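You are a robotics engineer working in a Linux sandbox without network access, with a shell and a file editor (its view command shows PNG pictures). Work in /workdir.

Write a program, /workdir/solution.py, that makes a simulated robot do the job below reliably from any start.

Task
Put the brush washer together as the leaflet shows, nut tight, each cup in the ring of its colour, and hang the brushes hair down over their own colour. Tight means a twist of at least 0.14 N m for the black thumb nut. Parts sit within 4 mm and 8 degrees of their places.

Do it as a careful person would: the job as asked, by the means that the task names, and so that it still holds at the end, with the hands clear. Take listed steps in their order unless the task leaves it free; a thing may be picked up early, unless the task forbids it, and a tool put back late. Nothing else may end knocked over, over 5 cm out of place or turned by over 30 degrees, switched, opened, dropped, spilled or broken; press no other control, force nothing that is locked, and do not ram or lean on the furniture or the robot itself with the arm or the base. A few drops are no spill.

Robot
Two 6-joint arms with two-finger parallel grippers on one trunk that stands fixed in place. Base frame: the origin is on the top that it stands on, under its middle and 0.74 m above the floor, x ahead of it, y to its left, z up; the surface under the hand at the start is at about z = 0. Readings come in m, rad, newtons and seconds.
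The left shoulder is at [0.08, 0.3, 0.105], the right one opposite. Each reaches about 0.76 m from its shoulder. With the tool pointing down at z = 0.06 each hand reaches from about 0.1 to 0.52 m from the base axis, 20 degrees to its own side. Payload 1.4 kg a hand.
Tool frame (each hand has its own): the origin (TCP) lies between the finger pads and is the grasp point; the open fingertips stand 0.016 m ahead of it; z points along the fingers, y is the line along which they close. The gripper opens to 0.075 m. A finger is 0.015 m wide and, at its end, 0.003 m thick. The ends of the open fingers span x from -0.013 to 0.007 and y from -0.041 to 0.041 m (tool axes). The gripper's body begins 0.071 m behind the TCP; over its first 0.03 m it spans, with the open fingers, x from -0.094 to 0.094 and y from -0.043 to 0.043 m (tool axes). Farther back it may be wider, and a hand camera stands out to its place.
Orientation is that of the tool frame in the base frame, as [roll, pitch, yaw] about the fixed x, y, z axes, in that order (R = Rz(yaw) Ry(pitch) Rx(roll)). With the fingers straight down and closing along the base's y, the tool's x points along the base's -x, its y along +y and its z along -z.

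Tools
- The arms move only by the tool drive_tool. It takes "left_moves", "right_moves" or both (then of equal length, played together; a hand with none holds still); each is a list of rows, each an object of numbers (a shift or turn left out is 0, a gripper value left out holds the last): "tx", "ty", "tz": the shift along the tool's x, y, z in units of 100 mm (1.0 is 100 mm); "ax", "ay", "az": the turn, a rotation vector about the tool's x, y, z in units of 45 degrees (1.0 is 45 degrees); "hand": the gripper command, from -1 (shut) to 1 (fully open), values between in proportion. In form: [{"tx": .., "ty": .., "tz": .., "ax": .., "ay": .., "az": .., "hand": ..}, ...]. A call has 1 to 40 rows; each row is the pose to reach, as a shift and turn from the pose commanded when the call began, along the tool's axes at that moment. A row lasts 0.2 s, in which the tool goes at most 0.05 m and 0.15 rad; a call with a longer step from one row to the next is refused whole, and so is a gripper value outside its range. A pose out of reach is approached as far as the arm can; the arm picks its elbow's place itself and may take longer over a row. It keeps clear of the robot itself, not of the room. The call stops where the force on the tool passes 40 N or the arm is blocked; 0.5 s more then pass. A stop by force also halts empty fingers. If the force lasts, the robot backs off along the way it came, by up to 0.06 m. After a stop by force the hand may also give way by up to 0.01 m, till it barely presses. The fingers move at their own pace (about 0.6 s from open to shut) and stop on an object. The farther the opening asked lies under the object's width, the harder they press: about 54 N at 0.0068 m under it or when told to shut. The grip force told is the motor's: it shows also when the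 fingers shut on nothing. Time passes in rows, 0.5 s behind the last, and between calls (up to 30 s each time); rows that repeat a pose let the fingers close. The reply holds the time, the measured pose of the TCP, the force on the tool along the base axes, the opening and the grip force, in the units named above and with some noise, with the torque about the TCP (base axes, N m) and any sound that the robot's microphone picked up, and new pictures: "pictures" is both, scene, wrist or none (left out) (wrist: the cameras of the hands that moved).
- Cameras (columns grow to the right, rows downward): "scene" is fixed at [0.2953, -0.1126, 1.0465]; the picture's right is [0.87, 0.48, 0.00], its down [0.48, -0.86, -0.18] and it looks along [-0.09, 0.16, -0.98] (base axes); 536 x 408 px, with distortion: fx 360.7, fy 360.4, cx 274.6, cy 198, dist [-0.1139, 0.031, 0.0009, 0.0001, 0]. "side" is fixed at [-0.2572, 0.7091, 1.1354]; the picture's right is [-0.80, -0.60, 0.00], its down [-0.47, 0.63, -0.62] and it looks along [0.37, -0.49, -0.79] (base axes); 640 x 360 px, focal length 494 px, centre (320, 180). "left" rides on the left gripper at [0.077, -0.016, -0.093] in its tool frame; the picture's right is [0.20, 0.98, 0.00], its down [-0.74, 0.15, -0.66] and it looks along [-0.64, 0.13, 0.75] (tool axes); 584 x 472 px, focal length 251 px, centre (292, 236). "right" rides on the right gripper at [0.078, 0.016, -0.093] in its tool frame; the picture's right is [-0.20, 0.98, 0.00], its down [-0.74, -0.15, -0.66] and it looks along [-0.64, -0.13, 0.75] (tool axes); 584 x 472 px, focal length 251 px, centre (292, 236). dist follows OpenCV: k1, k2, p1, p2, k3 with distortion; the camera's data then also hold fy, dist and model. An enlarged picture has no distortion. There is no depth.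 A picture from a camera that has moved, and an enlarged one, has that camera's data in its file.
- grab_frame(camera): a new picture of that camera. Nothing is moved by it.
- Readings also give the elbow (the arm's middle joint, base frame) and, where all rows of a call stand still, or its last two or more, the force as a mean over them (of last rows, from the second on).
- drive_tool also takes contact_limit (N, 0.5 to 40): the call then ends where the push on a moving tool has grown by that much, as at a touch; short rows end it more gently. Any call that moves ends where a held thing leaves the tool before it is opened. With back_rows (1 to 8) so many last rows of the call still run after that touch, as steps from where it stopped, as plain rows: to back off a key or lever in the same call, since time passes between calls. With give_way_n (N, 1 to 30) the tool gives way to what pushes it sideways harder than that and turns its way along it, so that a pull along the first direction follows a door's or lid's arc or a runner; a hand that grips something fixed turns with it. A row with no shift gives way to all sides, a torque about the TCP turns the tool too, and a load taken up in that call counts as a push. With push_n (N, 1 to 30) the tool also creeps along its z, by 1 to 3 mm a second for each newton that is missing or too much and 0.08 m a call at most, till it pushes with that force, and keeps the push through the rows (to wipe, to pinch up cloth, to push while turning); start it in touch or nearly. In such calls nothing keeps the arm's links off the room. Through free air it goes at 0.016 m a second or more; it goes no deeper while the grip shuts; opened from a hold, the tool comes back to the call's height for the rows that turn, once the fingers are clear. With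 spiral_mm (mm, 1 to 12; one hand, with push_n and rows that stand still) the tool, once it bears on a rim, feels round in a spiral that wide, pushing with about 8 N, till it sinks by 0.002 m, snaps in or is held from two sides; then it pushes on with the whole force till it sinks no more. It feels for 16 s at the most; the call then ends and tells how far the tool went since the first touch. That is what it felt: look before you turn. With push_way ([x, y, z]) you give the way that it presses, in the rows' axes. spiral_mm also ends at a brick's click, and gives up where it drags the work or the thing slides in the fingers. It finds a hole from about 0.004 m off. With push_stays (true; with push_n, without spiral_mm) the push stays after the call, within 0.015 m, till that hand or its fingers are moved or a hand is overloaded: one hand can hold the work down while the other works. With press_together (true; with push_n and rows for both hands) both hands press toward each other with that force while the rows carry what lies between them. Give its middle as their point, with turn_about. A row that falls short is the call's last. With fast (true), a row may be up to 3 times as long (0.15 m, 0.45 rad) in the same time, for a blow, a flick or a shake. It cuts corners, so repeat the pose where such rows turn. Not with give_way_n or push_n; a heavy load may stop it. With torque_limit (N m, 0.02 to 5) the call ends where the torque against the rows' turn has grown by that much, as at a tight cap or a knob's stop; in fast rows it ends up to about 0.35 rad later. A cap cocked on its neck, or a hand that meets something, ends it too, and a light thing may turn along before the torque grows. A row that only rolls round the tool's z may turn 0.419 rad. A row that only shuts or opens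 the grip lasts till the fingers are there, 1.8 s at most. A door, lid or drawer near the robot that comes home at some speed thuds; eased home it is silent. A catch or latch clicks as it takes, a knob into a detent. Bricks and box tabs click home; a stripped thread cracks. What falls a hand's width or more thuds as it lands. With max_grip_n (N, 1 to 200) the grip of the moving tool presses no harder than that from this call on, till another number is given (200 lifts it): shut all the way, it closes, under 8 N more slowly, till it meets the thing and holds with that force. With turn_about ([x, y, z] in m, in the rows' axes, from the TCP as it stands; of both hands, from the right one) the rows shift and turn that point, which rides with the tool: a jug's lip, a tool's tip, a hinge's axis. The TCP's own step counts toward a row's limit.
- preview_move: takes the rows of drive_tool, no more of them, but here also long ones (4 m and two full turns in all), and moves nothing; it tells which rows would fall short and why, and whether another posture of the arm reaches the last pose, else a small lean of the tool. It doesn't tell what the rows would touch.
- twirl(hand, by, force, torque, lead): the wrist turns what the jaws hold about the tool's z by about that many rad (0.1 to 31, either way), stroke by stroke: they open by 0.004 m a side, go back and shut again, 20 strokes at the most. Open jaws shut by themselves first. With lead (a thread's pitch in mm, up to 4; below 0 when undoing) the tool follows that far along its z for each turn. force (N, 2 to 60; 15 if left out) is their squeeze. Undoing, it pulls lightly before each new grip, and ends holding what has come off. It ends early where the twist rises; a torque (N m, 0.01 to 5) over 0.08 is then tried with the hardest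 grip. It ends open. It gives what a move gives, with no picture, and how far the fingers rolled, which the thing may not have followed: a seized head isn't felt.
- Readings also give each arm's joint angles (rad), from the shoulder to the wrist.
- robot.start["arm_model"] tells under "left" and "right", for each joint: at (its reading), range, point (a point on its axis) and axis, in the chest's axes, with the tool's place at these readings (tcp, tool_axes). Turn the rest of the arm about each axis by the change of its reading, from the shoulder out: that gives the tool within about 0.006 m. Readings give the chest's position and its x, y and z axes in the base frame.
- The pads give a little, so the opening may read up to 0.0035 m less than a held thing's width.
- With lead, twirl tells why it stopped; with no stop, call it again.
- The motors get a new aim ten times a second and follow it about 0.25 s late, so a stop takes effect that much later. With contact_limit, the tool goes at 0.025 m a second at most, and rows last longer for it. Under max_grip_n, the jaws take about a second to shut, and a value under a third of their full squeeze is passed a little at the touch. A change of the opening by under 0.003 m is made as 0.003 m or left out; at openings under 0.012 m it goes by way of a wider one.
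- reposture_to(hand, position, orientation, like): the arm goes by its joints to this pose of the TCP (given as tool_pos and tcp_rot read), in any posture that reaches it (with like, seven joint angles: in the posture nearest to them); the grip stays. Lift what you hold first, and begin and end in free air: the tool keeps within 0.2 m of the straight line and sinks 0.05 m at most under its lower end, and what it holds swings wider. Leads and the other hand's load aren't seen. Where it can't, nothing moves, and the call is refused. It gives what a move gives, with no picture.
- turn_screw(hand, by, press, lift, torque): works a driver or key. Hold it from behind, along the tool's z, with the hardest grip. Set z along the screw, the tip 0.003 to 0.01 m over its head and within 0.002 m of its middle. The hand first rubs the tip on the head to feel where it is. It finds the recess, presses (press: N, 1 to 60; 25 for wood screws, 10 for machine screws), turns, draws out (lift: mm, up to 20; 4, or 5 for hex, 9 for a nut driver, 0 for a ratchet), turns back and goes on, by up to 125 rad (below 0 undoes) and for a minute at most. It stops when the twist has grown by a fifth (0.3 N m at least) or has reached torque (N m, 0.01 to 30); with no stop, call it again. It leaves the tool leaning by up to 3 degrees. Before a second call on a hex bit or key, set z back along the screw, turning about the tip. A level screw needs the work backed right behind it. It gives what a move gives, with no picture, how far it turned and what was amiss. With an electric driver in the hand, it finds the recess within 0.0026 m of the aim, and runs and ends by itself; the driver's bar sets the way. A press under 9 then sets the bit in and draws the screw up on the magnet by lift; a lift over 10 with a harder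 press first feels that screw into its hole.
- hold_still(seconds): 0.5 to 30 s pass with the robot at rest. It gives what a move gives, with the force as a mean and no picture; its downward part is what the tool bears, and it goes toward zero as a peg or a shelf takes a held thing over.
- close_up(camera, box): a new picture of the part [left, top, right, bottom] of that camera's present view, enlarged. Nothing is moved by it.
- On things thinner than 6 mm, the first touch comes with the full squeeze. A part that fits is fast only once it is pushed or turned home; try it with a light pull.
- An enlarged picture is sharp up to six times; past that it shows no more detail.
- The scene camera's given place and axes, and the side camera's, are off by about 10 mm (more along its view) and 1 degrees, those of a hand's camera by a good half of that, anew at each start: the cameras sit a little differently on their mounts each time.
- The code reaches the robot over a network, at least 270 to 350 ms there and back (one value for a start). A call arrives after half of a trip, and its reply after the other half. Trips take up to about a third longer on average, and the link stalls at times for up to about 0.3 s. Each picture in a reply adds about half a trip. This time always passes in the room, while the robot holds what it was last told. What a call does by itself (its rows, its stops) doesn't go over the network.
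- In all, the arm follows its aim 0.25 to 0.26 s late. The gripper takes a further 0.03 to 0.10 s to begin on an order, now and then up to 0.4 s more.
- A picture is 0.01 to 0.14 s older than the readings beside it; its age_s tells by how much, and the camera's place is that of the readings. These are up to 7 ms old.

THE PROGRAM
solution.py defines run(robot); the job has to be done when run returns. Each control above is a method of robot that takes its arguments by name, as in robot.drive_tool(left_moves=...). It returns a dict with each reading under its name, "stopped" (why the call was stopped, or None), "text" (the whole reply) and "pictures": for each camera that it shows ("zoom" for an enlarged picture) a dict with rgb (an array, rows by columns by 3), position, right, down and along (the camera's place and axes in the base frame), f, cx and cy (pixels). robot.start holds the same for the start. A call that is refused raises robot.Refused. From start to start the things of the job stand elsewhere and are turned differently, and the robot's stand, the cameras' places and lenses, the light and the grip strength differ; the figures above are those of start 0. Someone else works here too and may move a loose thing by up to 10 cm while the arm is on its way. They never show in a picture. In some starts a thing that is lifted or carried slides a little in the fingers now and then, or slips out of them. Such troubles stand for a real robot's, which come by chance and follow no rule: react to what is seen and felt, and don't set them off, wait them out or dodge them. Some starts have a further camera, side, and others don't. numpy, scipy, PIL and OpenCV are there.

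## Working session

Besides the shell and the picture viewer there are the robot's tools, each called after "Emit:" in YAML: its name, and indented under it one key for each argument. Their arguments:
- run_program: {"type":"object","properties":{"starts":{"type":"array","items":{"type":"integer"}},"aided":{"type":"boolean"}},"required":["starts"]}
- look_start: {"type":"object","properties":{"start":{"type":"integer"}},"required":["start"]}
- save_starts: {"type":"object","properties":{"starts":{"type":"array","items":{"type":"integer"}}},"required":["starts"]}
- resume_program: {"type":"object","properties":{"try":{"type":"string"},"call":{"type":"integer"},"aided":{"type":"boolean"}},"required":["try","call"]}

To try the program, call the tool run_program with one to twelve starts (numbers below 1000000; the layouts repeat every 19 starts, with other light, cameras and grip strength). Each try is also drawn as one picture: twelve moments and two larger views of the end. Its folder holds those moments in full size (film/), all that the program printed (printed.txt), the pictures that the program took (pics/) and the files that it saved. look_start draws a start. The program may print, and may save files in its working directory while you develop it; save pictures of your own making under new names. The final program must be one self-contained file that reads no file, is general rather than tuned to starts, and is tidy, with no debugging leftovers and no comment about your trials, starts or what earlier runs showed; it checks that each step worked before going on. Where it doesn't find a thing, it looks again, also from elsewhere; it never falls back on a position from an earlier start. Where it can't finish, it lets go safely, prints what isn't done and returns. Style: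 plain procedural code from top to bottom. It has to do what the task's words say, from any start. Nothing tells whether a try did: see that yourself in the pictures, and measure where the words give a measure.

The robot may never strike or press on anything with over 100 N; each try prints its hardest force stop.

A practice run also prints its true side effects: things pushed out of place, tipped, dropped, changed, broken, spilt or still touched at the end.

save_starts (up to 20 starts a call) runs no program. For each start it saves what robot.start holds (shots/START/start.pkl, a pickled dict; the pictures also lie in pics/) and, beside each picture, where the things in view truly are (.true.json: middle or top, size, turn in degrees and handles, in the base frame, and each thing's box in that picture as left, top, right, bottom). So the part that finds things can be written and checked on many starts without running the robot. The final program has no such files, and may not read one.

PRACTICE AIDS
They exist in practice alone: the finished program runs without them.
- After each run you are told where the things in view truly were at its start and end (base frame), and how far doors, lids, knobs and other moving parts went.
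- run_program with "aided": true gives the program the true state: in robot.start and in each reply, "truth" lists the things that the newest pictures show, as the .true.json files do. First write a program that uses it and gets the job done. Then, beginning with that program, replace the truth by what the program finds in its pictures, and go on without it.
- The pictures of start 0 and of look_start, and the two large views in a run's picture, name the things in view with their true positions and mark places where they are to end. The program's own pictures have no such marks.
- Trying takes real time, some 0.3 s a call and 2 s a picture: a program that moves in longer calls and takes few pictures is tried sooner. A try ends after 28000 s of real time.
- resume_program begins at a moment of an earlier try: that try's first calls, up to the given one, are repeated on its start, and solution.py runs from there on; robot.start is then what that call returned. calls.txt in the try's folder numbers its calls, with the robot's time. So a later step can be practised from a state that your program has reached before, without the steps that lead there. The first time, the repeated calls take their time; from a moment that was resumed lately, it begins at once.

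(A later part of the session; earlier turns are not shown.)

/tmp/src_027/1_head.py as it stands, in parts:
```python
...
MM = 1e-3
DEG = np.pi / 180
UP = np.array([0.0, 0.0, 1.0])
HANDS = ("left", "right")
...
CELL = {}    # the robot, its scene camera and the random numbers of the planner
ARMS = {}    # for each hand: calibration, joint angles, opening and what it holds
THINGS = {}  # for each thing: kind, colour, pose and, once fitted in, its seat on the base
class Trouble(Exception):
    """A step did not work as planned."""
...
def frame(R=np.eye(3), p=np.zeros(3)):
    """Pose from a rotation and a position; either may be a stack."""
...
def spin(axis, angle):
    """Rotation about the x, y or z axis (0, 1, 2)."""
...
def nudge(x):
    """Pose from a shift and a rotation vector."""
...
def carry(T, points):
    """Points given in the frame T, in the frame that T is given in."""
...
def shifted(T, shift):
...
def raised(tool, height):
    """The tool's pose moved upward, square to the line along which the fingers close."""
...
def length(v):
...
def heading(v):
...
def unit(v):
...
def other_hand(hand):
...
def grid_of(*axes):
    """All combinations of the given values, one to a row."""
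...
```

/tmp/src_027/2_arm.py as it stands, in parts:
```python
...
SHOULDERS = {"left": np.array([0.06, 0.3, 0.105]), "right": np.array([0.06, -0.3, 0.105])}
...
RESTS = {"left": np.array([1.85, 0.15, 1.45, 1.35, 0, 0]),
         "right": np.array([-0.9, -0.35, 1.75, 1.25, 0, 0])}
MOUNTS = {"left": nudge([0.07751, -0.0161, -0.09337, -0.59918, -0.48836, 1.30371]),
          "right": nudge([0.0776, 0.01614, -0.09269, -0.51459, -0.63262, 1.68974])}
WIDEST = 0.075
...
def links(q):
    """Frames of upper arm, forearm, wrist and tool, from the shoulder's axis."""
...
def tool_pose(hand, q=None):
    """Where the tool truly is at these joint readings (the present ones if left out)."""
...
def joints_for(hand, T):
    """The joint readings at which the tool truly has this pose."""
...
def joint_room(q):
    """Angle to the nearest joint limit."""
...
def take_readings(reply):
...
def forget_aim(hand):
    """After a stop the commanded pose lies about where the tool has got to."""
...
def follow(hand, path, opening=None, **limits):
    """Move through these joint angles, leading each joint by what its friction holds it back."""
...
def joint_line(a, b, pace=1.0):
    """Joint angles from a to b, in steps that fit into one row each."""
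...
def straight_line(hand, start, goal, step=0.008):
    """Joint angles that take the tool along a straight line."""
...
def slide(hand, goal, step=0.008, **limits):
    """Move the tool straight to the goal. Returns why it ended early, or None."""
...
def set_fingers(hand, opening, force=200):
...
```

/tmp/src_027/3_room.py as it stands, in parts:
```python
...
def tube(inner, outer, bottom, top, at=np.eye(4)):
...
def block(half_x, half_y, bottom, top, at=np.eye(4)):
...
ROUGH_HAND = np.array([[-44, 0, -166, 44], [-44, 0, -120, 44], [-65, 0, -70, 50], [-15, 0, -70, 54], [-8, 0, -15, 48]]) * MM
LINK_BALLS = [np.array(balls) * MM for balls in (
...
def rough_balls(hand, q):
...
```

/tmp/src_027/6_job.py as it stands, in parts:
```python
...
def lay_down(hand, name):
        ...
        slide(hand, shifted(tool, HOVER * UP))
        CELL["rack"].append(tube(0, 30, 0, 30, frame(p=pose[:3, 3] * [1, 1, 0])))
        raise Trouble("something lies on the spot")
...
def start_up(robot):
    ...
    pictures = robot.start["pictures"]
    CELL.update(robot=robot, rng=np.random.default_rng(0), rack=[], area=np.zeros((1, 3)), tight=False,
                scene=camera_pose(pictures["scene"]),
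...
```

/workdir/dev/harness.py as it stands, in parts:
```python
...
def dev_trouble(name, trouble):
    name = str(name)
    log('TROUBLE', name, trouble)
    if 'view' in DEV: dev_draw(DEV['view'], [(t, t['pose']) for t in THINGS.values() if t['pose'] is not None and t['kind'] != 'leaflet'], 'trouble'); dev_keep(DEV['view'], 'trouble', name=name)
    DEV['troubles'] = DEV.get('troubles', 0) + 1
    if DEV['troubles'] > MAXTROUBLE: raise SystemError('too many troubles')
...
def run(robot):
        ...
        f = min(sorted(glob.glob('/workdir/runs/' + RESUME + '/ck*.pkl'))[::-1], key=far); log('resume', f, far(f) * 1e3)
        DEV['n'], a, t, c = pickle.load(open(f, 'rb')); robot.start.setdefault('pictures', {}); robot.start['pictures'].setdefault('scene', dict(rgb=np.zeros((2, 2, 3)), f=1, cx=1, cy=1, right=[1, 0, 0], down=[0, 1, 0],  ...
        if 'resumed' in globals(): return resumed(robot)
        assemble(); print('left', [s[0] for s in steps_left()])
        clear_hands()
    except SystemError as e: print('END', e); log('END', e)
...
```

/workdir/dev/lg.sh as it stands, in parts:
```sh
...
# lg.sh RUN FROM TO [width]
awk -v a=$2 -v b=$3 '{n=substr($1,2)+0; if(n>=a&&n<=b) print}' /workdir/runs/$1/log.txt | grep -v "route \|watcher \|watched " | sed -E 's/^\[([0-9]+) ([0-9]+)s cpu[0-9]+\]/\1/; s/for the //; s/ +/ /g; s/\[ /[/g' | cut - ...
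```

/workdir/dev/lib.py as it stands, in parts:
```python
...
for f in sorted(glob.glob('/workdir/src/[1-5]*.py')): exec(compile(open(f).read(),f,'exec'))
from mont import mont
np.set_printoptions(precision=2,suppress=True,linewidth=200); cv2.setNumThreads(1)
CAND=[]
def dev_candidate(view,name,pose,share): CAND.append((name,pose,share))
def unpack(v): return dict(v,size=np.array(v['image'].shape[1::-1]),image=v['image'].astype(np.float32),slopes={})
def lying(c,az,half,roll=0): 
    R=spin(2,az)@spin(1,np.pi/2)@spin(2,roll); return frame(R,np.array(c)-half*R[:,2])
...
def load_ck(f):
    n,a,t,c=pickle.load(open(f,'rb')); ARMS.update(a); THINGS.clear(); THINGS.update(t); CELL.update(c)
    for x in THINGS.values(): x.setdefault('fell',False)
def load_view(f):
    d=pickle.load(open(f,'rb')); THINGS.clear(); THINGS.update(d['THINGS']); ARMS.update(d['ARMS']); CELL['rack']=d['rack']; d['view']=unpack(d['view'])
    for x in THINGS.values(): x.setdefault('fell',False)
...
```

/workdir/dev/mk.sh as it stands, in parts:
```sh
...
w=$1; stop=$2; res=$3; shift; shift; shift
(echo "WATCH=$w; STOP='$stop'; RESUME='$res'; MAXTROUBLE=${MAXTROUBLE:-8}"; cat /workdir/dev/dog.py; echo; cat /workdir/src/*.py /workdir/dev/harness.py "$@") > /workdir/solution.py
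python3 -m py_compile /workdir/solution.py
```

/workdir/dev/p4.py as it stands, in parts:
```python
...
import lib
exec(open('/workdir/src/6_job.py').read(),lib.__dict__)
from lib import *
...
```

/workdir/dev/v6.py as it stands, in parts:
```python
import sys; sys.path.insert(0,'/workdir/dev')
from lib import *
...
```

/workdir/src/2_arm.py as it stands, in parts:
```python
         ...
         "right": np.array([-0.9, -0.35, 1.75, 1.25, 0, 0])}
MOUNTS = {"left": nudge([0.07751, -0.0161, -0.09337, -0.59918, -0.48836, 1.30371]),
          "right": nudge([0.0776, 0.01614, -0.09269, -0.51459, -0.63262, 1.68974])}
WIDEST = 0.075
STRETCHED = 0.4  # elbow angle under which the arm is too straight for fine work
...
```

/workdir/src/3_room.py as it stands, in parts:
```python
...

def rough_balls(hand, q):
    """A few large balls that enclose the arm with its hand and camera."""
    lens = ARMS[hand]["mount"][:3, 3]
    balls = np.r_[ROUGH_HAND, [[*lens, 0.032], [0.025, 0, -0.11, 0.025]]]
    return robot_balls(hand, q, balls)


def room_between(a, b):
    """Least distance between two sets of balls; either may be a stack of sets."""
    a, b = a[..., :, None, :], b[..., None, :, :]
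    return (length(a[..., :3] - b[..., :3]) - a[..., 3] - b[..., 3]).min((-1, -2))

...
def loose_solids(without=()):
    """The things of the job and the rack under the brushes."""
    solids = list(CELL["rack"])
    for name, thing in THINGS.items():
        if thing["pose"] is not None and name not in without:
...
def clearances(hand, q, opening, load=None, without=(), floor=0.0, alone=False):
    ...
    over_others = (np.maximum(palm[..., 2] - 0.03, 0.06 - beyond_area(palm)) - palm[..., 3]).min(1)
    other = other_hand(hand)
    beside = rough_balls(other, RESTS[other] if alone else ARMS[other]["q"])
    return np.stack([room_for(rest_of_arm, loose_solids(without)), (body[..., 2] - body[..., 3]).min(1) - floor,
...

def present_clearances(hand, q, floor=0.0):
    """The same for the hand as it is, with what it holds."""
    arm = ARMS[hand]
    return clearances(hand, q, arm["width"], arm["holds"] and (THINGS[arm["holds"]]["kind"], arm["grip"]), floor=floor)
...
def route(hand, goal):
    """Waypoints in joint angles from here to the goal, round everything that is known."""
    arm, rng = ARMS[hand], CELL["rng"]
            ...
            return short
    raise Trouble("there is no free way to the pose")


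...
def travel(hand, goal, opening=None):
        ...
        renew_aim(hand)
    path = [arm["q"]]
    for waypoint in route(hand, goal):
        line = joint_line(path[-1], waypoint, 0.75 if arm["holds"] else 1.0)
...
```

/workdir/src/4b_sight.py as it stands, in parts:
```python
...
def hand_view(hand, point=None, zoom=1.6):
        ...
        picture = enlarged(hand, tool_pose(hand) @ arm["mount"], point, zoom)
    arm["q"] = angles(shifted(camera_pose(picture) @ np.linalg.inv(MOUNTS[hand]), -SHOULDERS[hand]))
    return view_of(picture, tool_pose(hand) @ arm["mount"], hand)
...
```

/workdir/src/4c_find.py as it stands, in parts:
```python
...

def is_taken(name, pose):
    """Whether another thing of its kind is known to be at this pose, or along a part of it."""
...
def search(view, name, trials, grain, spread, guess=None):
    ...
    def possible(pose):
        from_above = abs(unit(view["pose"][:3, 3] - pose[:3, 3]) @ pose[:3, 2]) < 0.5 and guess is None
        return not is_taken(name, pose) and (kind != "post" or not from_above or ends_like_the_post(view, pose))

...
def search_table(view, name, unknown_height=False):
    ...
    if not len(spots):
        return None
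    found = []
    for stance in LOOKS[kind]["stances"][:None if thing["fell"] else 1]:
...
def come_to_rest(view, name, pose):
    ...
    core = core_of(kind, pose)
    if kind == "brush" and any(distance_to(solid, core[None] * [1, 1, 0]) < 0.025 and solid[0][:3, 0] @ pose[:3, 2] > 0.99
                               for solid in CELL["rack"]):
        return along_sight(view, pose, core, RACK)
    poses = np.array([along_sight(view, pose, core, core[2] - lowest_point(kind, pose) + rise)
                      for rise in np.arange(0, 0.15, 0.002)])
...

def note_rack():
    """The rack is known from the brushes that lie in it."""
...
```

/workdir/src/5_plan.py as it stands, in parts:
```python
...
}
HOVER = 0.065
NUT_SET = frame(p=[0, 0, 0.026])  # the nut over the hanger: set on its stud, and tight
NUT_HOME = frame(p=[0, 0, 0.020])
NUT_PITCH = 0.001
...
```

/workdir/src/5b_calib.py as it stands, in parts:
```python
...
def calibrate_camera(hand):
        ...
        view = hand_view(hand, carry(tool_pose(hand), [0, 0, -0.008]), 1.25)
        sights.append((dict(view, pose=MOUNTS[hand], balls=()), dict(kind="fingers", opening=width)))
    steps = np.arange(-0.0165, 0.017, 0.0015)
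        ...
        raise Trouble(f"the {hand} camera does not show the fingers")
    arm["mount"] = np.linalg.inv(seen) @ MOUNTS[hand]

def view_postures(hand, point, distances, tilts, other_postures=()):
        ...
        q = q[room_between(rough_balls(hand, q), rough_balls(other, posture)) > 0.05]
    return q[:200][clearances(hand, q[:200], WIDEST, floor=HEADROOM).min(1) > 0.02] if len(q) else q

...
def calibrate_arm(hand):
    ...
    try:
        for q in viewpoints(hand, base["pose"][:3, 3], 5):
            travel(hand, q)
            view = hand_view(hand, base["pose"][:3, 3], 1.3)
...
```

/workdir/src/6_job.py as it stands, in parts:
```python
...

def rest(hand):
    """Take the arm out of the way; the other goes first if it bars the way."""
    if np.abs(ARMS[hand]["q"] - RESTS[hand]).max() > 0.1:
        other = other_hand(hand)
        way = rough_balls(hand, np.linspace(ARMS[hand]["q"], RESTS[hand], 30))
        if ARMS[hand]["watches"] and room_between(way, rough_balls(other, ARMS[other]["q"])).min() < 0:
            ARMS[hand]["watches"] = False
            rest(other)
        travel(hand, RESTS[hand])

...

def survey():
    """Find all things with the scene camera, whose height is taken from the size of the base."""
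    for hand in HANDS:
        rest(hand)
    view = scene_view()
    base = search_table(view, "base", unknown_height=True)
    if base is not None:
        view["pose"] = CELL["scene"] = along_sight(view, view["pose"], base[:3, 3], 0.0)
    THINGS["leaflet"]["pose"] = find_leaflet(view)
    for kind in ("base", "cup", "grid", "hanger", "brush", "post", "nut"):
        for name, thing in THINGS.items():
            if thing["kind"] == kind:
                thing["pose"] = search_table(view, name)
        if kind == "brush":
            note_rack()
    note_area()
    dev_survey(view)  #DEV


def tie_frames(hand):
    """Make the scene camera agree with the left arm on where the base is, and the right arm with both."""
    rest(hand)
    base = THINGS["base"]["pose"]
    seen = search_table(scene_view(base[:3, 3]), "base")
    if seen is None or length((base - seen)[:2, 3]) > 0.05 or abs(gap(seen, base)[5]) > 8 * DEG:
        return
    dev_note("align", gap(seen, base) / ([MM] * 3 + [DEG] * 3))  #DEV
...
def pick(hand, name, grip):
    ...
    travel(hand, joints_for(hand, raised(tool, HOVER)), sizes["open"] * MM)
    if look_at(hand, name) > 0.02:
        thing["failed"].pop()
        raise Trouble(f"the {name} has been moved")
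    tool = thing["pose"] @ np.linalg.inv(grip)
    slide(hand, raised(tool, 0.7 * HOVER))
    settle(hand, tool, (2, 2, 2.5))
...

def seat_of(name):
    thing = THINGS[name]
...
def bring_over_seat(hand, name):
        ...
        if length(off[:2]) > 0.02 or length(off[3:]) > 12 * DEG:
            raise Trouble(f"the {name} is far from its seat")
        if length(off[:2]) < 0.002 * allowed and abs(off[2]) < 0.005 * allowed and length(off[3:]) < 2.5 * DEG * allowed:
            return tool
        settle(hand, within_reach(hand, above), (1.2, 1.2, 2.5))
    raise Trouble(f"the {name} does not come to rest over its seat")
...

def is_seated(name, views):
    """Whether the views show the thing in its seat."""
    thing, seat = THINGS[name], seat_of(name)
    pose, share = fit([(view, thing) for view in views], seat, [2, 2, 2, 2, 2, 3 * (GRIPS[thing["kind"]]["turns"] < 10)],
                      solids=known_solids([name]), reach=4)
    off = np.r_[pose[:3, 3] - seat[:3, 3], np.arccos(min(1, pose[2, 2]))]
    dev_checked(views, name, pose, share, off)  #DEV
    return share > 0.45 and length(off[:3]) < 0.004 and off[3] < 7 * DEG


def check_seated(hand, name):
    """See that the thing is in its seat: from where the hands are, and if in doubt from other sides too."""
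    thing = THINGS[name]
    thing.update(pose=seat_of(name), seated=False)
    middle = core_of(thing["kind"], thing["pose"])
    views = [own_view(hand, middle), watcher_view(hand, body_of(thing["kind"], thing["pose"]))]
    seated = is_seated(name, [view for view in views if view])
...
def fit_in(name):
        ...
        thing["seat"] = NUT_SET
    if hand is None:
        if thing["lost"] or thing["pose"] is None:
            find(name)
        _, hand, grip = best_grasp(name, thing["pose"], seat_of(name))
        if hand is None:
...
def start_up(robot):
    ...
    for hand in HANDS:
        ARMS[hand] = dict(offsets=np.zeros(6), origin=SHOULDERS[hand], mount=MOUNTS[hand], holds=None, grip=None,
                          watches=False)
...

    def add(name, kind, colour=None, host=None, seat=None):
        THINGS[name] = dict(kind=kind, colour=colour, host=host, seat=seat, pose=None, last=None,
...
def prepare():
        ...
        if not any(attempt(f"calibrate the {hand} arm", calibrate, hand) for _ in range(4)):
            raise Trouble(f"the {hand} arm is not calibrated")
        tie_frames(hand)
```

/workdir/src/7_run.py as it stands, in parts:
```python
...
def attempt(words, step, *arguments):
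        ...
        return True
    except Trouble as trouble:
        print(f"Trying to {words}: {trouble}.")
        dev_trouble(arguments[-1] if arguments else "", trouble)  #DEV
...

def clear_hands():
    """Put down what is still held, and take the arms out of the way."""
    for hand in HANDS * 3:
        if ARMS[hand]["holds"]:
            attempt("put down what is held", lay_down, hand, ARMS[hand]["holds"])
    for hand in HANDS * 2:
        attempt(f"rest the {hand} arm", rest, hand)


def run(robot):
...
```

View /tmp/m.png

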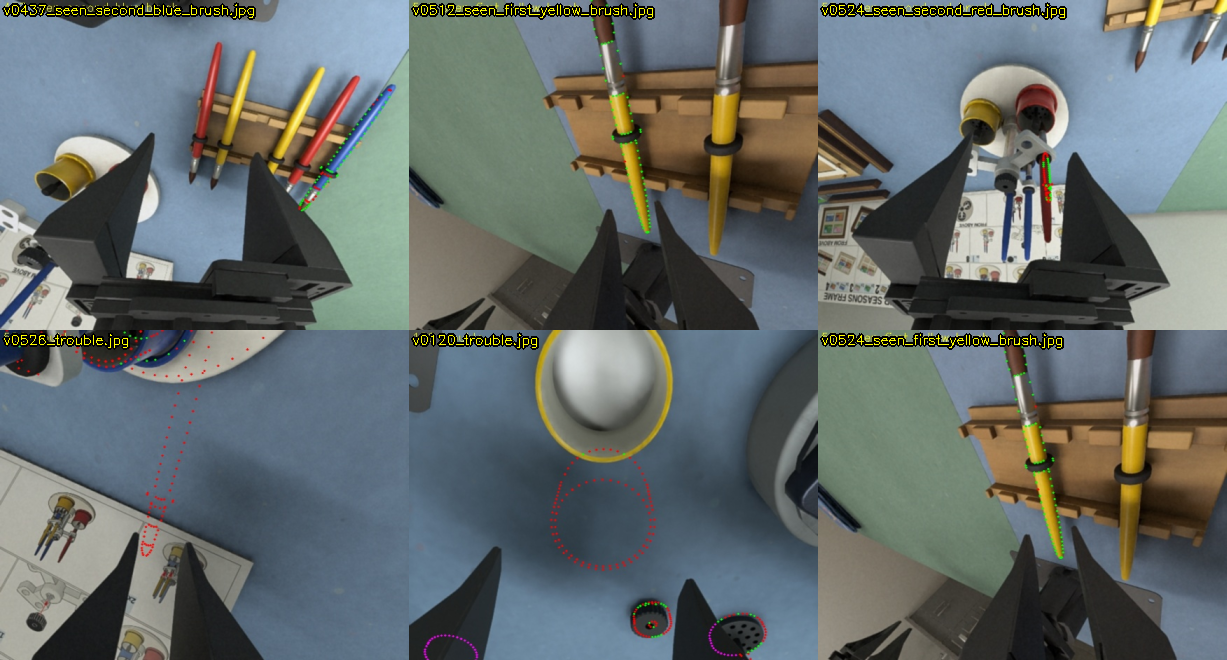

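```bash
cd /workdir; cat > /tmp/e.py <<'E'
import sys; sys.path.insert(0,'/workdir/dev')
from ed import *
# A: the given mount is taken from the start
between('MOUNTS = {"left"','WIDEST = ','')
sub('''np.linalg.inv(MOUNTS[hand]), -SHOULDERS[hand]))''','''np.linalg.inv(arm["told_mount"]), -SHOULDERS[hand]))''')
sub('''dict(view, pose=MOUNTS[hand], balls=())''','''dict(view, pose=arm["told_mount"], balls=())''')
sub('''np.linalg.inv(seen) @ MOUNTS[hand]''','''np.linalg.inv(seen) @ arm["told_mount"]''')
between('''        ARMS[hand] = dict(offsets=np.zeros(6), origin=SHOULDERS[hand], mount=MOUNTS''','''    def add(name''','''        ARMS[hand] = dict(offsets=np.zeros(6), origin=SHOULDERS[hand], holds=None, grip=None, watches=False)
    take_readings(robot.start)
    for hand in HANDS:
        mount = np.linalg.inv(tool_pose(hand)) @ camera_pose(pictures[hand])
        ARMS[hand].update(told_mount=mount, mount=mount)
        forget_aim(hand)

''')
# B: the robot keeps clear of itself by its own readings
func('robot_balls','''def robot_balls(hand, q, balls, as_read=False):
    """The arm's own balls and the given ones of its hand: where they truly are, or where the robot takes them to be."""
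    offsets, origin = (0, SHOULDERS[hand]) if as_read else (ARMS[hand]["offsets"], ARMS[hand]["origin"])
    frames = [shifted(T, origin) for T in links(q + offsets)]
    return np.concatenate([placed_balls(T, b) for T, b in zip(frames, LINK_BALLS + [balls])], -2)
''')
func('rough_balls','''def rough_balls(hand, q):
    """A few large balls that enclose the arm with its hand and camera."""
    lens = ARMS[hand]["told_mount"][:3, 3]
    return robot_balls(hand, q, np.r_[ROUGH_HAND, [[*lens, 0.032], [0.025, 0, -0.11, 0.025]]], as_read=True)


def room_between_arms(hand, q, other_q=None):
    """Least distance from the arm, at each row of q, to the other one (as it stands, if left out)."""
    other = other_hand(hand)
    return room_between(rough_balls(hand, q), rough_balls(other, ARMS[other]["q"] if other_q is None else other_q))
''')
between('''    other = other_hand(hand)
    beside = ''','''

def present_clearances''','''    as_read = robot_balls(hand, q, balls, as_read=True)[:, len(LINK_BALLS[0]):]
    return np.stack([room_for(rest_of_arm, loose_solids(without)), (body[..., 2] - body[..., 3]).min(1) - floor,
                     np.minimum(room_for(body, room), over_others), room_for(as_read, fixed_solids()),
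                     room_between(palm, np.concatenate([upper_arm, rest_of_arm[:, :2]], 1)) - 0.008,
                     room_between_arms(hand, q, RESTS[other_hand(hand)] if alone else None) - 0.025], -1)
''')
between('''    other = other_hand(hand)
    for posture in (ARMS[other]["q"]''','''    return q[:200]''','''    for posture in (None, *other_postures):
        q = q[room_between_arms(hand, q, posture) > 0.055]
''')
func('rest','''def rest(hand):
    """Take the arm out of the way; the other goes first if it bars the way."""
    arm = ARMS[hand]
    if np.abs(arm["q"] - RESTS[hand]).max() > 0.1:
        if arm["watches"] and room_between_arms(hand, np.linspace(arm["q"], RESTS[hand], 30)).min() < 0:
            arm["watches"] = False
            rest(other_hand(hand))
        travel(hand, RESTS[hand])
''')
# D: the watcher gives way
sub('''            raise Trouble(f"the {name} is far from its seat")
''','''            raise Trouble(f"the {name} is far from its seat")
        if (room_between_arms(hand, joints_for(hand, np.array([above, tool]))) < 0.04).any():
            travel(other_hand(hand), RESTS[other_hand(hand)])
''')
# F, H
sub('''    raise Trouble("there is no free way to the pose")
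''','''    return None
''')
sub('''"""Waypoints in joint angles from here to the goal, round everything that is known."""''','''"""Waypoints in joint angles from here to the goal, round everything that is known; None if it finds no way."""''')
between('''    path = [arm["q"]]
    for waypoint in route''',None,'''    path, waypoints = [arm["q"]], route(hand, goal)
    if waypoints is None:
        draw_clear(hand)
        raise Trouble(f"the {hand} arm has no free way")
    for waypoint in waypoints:
        path += [*joint_line(path[-1], waypoint, 0.75 if arm["holds"] else 1.0), waypoint]
    stop = follow(hand, path[1:], opening)
    for each in HANDS:
        check_hold(each)
    if stop:
        reached = length(np.array(path) - arm["q"]).argmin()
        follow(hand, path[reached::-1][:5])
        THINGS["base"]["lost"] = True
        raise Trouble(f"the {hand} arm was stopped on its way: {stop}")


''')
# C
between('''        _, hand, grip = best_grasp(name, thing["pose"], seat_of(name))''','''        if hand is None:
            thing["lost"] = True''','''        worth, hand, grip = best_grasp(name, thing["pose"], seat_of(name))
        if worth < DETOUR:
            by_way_of_table = best_grasp(name, thing["pose"], None)
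            if DETOUR * by_way_of_table[0] > worth:
                _, hand, grip = by_way_of_table
''')
sub('''HOVER = 0.065
''','''HOVER = 0.065
DETOUR = 0.04  # what a grasp is worth that only serves to set the thing down anew
''')
# second look after a large correction
sub('''    if look_at(hand, name) > 0.02:
        thing["failed"].pop()
        raise Trouble(f"the {name} has been moved")
    tool = thing["pose"] @ np.linalg.inv(grip)
''','''    off = look_at(hand, name)
    if 0.01 < off <= 0.02:
        slide(hand, raised(thing["pose"] @ np.linalg.inv(grip), HOVER))
        off = look_at(hand, name)
    if off > 0.02:
        thing["failed"].pop()
        raise Trouble(f"the {name} has been moved")
    tool = thing["pose"] @ np.linalg.inv(grip)
''')
# a brush that covers the pose in the picture
func('is_taken','''def is_taken(name, pose, eye):
    """Whether another thing of its kind is known to be at this pose or, seen from the eye, along a part of it."""
    kind = THINGS[name]["kind"]
    others = [thing["pose"] for other, thing in THINGS.items()
              if other != name and thing["kind"] == kind and thing["pose"] is not None]

    def overlap(other):
        own, its = unit(carry(pose, SPINE) - eye), carry(other, SPINE) - eye
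        return (length(np.cross(own[:, None], its)).min(1) < 0.007).sum()

    return any(length(core_of(kind, other) - core_of(kind, pose)) < 0.02 or kind == "brush" and overlap(other) > 6
               for other in others)
''')
sub('''        from_above = abs(unit(view["pose"][:3, 3] - pose[:3, 3]) @ pose[:3, 2]) < 0.5 and guess is None
        return not is_taken(name, pose) and''','''        eye = view["pose"][:3, 3]
        from_above = abs(unit(eye - pose[:3, 3]) @ pose[:3, 2]) < 0.5 and guess is None
        return not is_taken(name, pose, eye) and''')
# rack
between('''    if kind == "brush" and any(distance_to(solid, core[None]''','''    poses = np.array([along_sight''','''    if kind == "brush" and lies_in_rack(along_sight(view, pose, core, RACK)):
        return along_sight(view, pose, core, RACK)
''')
func('note_rack','''def lies_in_rack(pose):
    """Whether a brush at this pose is in one row with those that were found in the rack."""
    middle = pose[:3, 3] + 0.085 * pose[:3, 2]
    return any(at[:3, 0] @ pose[:3, 2] > 0.995 and (np.abs((middle - at[:3, 3]) @ at[:3, :2]) < [0.012, 0.11]).all()
               for at, *_ in CELL["rack"][::3])


def note_rack():
    """The rack is known from the brushes that lie in it."""
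    brushes = [thing["pose"] for thing in THINGS.values() if thing["kind"] == "brush" and thing["pose"] is not None]
    tips = [frame(spin(2, heading(pose[:3, 2])), pose[:3, 3] * [1, 1, 0]) for pose in brushes]
    CELL["rack"] = [block(half, 16, 0, top, tip @ frame(p=[x * MM, 0, 0]))
                    for tip in tips for x, half, top in ((85, 40, 5), (57, 4, 22), (114, 4, 22))]
''')
func('survey','''def survey():
    """Find all things with the scene camera, whose height is taken from the size of the base."""
    for hand in HANDS:
        rest(hand)
    for thing in THINGS.values():
        thing["pose"] = None
    CELL["rack"] = []
    view = scene_view()
    base = search_table(view, "base", unknown_height=True)
    if base is not None:
        view["pose"] = CELL["scene"] = along_sight(view, view["pose"], base[:3, 3], 0.0)
    THINGS["leaflet"]["pose"] = find_leaflet(view)
    find_missing(view)


def find_missing(view):
    """Look in a view of the whole table for the things that have not been found yet."""
    for kind in ("base", "cup", "grid", "hanger", "brush", "post", "nut"):
        for name, thing in THINGS.items():
            if thing["kind"] == kind and thing["pose"] is None:
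                thing["pose"] = search_table(view, name)
        if kind == "brush":
            note_rack()
    note_area()
    dev_survey(view)  #DEV
''')
sub('''            raise Trouble(f"the {hand} arm is not calibrated")
''','''            raise Trouble(f"the {hand} arm is not calibrated")
        if any(thing["host"] and thing["pose"] is None for thing in THINGS.values()):
            find_missing(scene_view())  # the resting arm may have covered them
''')
sub('''        for q in viewpoints(hand, base["pose"][:3, 3], 5):
''','''        postures = viewpoints(hand, base["pose"][:3, 3], 5)
        if not postures:
            raise Trouble(f"the {hand} camera cannot be brought over the base")
        for q in postures:
''')
# seat check
func('is_seated','''def is_seated(name, views):
    """Whether the views show the thing in its seat; a brush hangs with more play, and one good view of it will do."""
    thing, seat = THINGS[name], seat_of(name)
    trials, steps = [(views, seat, 0.45)], np.arange(-4, 5) * 0.002
    if thing["kind"] == "brush":
        trials += [([view], start, 0.65) for view in views
                   for start in scan(view, thing, [(seat, grid_of(steps, steps, [0.0]))], 0.002, keep=1)]
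    for some, start, enough in trials:
        pose, share = fit([(view, thing) for view in some], start, [2] * 5 + [3 * (GRIPS[thing["kind"]]["turns"] < 10)],
                          solids=known_solids([name]), reach=4)
        off = np.r_[pose[:3, 3] - start[:3, 3], np.arccos(min(1, pose[2, 2]))]
        dev_checked(some, name, pose, share, off)  #DEV
        if share > enough and length(off[:3]) < 0.004 and off[3] < 7 * DEG:
            return True
    return False
''')
# G and the safe end
sub('''    except Trouble as trouble:
        print(f"Trying''','''    except (Trouble, ValueError, IndexError) as trouble:
        print(f"Trying''')
func('clear_hands','''def clear_hands():
    """Put down what is still held, and take the arms out of the way."""
    for hand in HANDS:
        for step in (lay_down, lay_down, lower_and_let_go):
            if ARMS[hand]["holds"]:
                attempt("put down what is held", step, hand, ARMS[hand]["holds"])
    for hand in HANDS * 2:
        attempt(f"rest the {hand} arm", rest, hand)
''')
sub('''def seat_of(name):''','''def lower_and_let_go(hand, name):
    """Set the held thing on whatever is right under it."""
    tool = tool_pose(hand)
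    height = lowest_point(THINGS[name]["kind"], tool @ ARMS[hand]["grip"])
    path = straight_line(hand, tool, shifted(tool, -height * UP))
    follow(hand, [ARMS[hand]["q"], *path[joint_room(path) > 0]], contact_limit=8)
    let_go(hand)


def seat_of(name):''')
E
python3 /tmp/e.py && grep -n "MOUNTS" src/*.py dev/*.py | cut -c1-140
```

```text
dev/e6.py:8:        ARMS[hand] = dict(offsets=np.zeros(6), origin=SHOULDERS[hand], mount=MOUNTS[hand], holds=None, grip=None)
dev/lib.py:27:    for h in HANDS: ARMS[h]=dict(offsets=np.zeros(6),origin=SHOULDERS[h],mount=MOUNTS[h],q=RESTS[h],holds=None,width=.075)
dev/mock.py:23:            T=s.T[camera]@MOUNTS[camera]; p.update(position=T[:3,3],right=T[:3,0],down=T[:3,1],along=T[:3,2])
dev/p1.py:11:    for h in HANDS: ARMS[h]=dict(offsets=np.zeros(6),origin=SHOULDERS[h],mount=MOUNTS[h],q=RESTS[h],holds=None,width=.075)
```

```bash
cd /workdir; cat > /tmp/e.py <<'E'
import sys; sys.path.insert(0,'/workdir/dev')
from ed import *
sub('''    solids = list(CELL["rack"])
''','''    solids = CELL["rack"] + CELL["felt"]
''')
sub('''    """The things of the job and the rack under the brushes."""''','''    """The things of the job, the rack under the brushes and whatever else the hands have felt on the table."""''')
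sub('''        CELL["rack"].append(tube(''','''        CELL["felt"].append(tube(''')
sub('''rack=[], area=''','''rack=[], felt=[], area=''')
s=open('/workdir/dev/lib.py').read()
s=s.replace("from mont import mont\n",'''from mont import mont
MOUNTS = {"left": nudge([0.07751, -0.0161, -0.09337, -0.59918, -0.48836, 1.30371]), "right": nudge([0.0776, 0.01614, -0.09269, -0.51459, -0.63262, 1.68974])}
CELL['felt']=[]
def fix_arms():
    for h in HANDS: ARMS[h].setdefault('told_mount',MOUNTS[h])
''').replace("mount=MOUNTS[h],q","mount=MOUNTS[h],told_mount=MOUNTS[h],q").replace("    for x in THINGS.values(): x.setdefault('fell',False)\n","    for x in THINGS.values(): x.setdefault('fell',False)\n    fix_arms()\n")
open('/workdir/dev/lib.py','w').write(s)
s=open('/workdir/dev/p1.py').read().replace("mount=MOUNTS[h],q","mount=MOUNTS[h],told_mount=MOUNTS[h],q"); open('/workdir/dev/p1.py','w').write(s)
s=open('/workdir/dev/harness.py').read()
s=s.replace("    log('TROUBLE', name, trouble)\n","    log('TROUBLE', name, trouble)\n    if not isinstance(trouble, Trouble): log(traceback.format_exc())\n")
s=s.replace("robot.start['pictures'].setdefault('scene', dict(rgb=np.zeros((2, 2, 3)), f=1, cx=1, cy=1, right=[1, 0, 0], down=[0, 1, 0], along=[0, 0, 1], position=[0, 0, 0]));","[robot.start['pictures'].setdefault(cam, dict(rgb=np.zeros((2, 2, 3)), f=1, cx=1, cy=1, right=[1, 0, 0], down=[0, 1, 0], along=[0, 0, 1], position=[0, 0, 0])) for cam in ('scene', 'left', 'right')]; [a[h].setdefault('told_mount', nudge(dict(left=[0.07751, -0.0161, -0.09337, -0.59918, -0.48836, 1.30371], right=[0.0776, 0.01614, -0.09269, -0.51459, -0.63262, 1.68974])[h])) for h in HANDS];")
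open('/workdir/dev/harness.py','w').write(s)
E
python3 /tmp/e.py; cat > dev/c1.py <<'E'
from lib import *
exec(open('/workdir/src/6_job.py').read())
R=[]
def dev_checked(views,name,pose,share,off): R.append((len(views),round(share,2),round(length(off[:3])/MM,1),round(off[3]/DEG)))
import collections
pos=collections.Counter()
for run in sorted(glob.glob('/workdir/runs/027_start*')):
    L=open(run+'/log.txt').read()
    for f in sorted(glob.glob(run+'/s*_check0.pkl')):
        d=pickle.load(open(f,'rb'))
        if 'brush' not in d['name']: continue
        views=[load_view(g)['view'] for g in sorted(glob.glob(f.replace('check0','check?')))]
        name=d['name']; R.clear(); ok=is_seated(name,views); pos['pos',ok]+=1
        if not ok or len(R)>1: print(f[14:],name,ok,R)
        THINGS[name]['seated']=True
        for other,t in THINGS.items():
            if t['kind']=='brush' and not t['seated']:
                R.clear(); ok=is_seated(other,views); pos['neg',ok]+=1
                if ok: print('   FALSE',f[14:],other,R)
print(pos)
E
cd dev; export OMP_NUM_THREADS=1; timeout 550 python3 c1.py
```

```text
027_start12/s0446_check0.pkl first blue brush True [(2, np.float64(0.84), np.float64(4.1), 1), (1, np.float64(0.88), np.float64(0.9), 1)]
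027_start13/s0534_check0.pkl first red brush True [(2, np.float64(0.5), np.float64(4.9), 2), (1, np.float64(0.84), np.float64(1.8), 2)]
027_start13/s0537_check0.pkl first red brush True [(1, np.float64(0.07), np.float64(0.3), 2), (1, np.float64(0.89), np.float64(1.2), 2)]
   FALSE 027_start13/s0537_check0.pkl first yellow brush [(1, np.float64(0.52), np.float64(2.6), 2)]
027_start13/s0539_check0.pkl first red brush True [(1, np.float64(0.21), np.float64(0.7), 2), (1, np.float64(0.77), np.float64(1.9), 2)]
027_start13/s0541_check0.pkl first red brush True [(1, np.float64(0.86), np.float64(4.5), 1), (1, np.float64(0.88), np.float64(0.9), 3)]
027_start14/s0501_check0.pkl second red brush True [(2, np.float64(0.8), np.float64(4.0), 3), (1, np.float64(0.75), np.float64(2.0), 2)]
   FALSE 027_start16/s0403_check0.pkl second blue brush [(2, np.float64(0.3), np.float64(3.1), 1), (1, np.float64(0.2), np.float64(1.5), 1), (1, np.float64(0.73), np.float64(1.9), 1)]
027_start22/s0567_check0.pkl second yellow brush True [(2, np.float64(0.73), np.float64(4.1), 0), (1, np.float64(0.76), np.float64(2.5), 2)]
027_start24/s0472_check0.pkl first red brush True [(2, np.float64(0.83), np.float64(4.8), 4), (1, np.float64(0.88), np.float64(0.8), 3)]
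   FALSE 027_start8/s0406_check0.pkl second blue brush [(2, np.float64(0.15), np.float64(1.1), 1), (1, np.float64(0.14), np.float64(0.2), 1), (1, np.float64(0.72), np.float64(1.9), 1)]
Counter({('neg', False): 163, ('pos', True): 64, ('neg', True): 3})
```

```bash
cd /workdir; grep -H "SLIP" runs/*/log.txt | sed -E 's/runs\///; s/\/log.txt//; s/ +/ /g' | cut -c1-120; grep -c "has been moved\|not where it was" runs/02[2367]*/log.txt | tr '\n' ' '; cat dev/dog.py
```

```text
026_start4:[233 582s cpu64] SLIP grid for the red cup [437.2 192.8 49. ]
027_start18:[52 128s cpu22] SLIP blue cup [366.5 10.4 69.4]
027_start24:[223 512s cpu43] SLIP post [415.2 156.5 55.1]
027_start9:[59 141s cpu21] SLIP blue cup [ 268.4 -121.8 97.3]
runs/022_start0/log.txt:1 runs/022_start2/log.txt:0 runs/022_start3/log.txt:8 runs/022_start5/log.txt:0 runs/023_start0/log.txt:2 runs/023_start3/log.txt:5 runs/026_start1/log.txt:1 runs/026_start10/log.txt:0 runs/026_start11/log.txt:0 runs/026_start2/log.txt:0 runs/026_start4/log.txt:7 runs/026_start5/log.txt:1 runs/026_start6/log.txt:0 runs/026_start7/log.txt:2 runs/027_start12/log.txt:1 runs/027_start13/log.txt:3 runs/027_start14/log.txt:0 runs/027_start15/log.txt:0 runs/027_start16/log.txt:0 runs/027_start17/log.txt:0 runs/027_start18/log.txt:1 runs/027_start22/log.txt:0 runs/027_start23/log.txt:0 runs/027_start24/log.txt:0 runs/027_start8/log.txt:0 runs/027_start9/log.txt:0 import os as _o; _o.environ["OMP_NUM_THREADS"]="1"; _o.environ["OPENBLAS_NUM_THREADS"]="1"
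import signal as _signal, os as _os
def _watchdog(*a):
    print('WATCHDOG', flush=True); _os._exit(3)
_signal.signal(_signal.SIGALRM, _watchdog); _signal.alarm(WATCH)
```

```bash
cd /workdir; cat > dev/drop.py <<'E'


# ---- practice only: open the fingers in the middle of a carry, to exercise the recovery
DROPS = globals().get('DROPS') or ['blue cup', 'red cup', 'grid for the red cup', 'post', 'hanger', 'nut', 'first blue brush', 'second red brush']
_follow, _travel = follow, travel
_rng = np.random.default_rng(int(time.time()) % 100000)
def travel(hand, goal, opening=None):
    DEV['travelling'] = hand
    try: return _travel(hand, goal, opening)
    finally: DEV['travelling'] = None
def follow(hand, path, opening=None, **limits):
    name = ARMS[hand]['holds']
    if DEV.get('travelling') == hand and name in DROPS and len(path) > 8:
        DROPS.remove(name)
        k = int(_rng.uniform(0.1, 0.6) * len(path))
        _follow(hand, path[:max(k, 1)])
        _follow(hand, path[k:k + 3], min(WIDEST, ARMS[hand]['width'] + 0.012))
        log('DROPPED', name, (tool_pose(hand) @ ARMS[hand]['grip'])[:3, 3] / MM)
        take_readings(CELL['robot'].hold_still(seconds=0.5))
        set_fingers(hand, 0, 20)
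        return 'the held thing left the tool'
    return _follow(hand, path, opening, **limits)
_steps_left = steps_left
def steps_left(): return [s for s in _steps_left() if s[2] not in DEV.setdefault('skip', [])]
_dev_trouble = dev_trouble
def dev_trouble(name, trouble):
    _dev_trouble(name, trouble)
    DEV.setdefault('bad', []).append(name)
    if name in THINGS and DEV['bad'].count(name) >= 6:
        if THINGS[name]['kind'] not in ('cup', 'grid', 'brush'): raise SystemError('gave up ' + name)
        DEV['skip'] += [name, 'grid for the ' + name]; log('SKIP', name)
        if holder_of(name): lower_and_let_go(holder_of(name), name)
        THINGS[name]['pose'] = None
E
cp -r src /tmp/src_028; MAXTROUBLE=40 dev/mk.sh 5400 "" "" dev/drop.py
```

```text
(no output)
```

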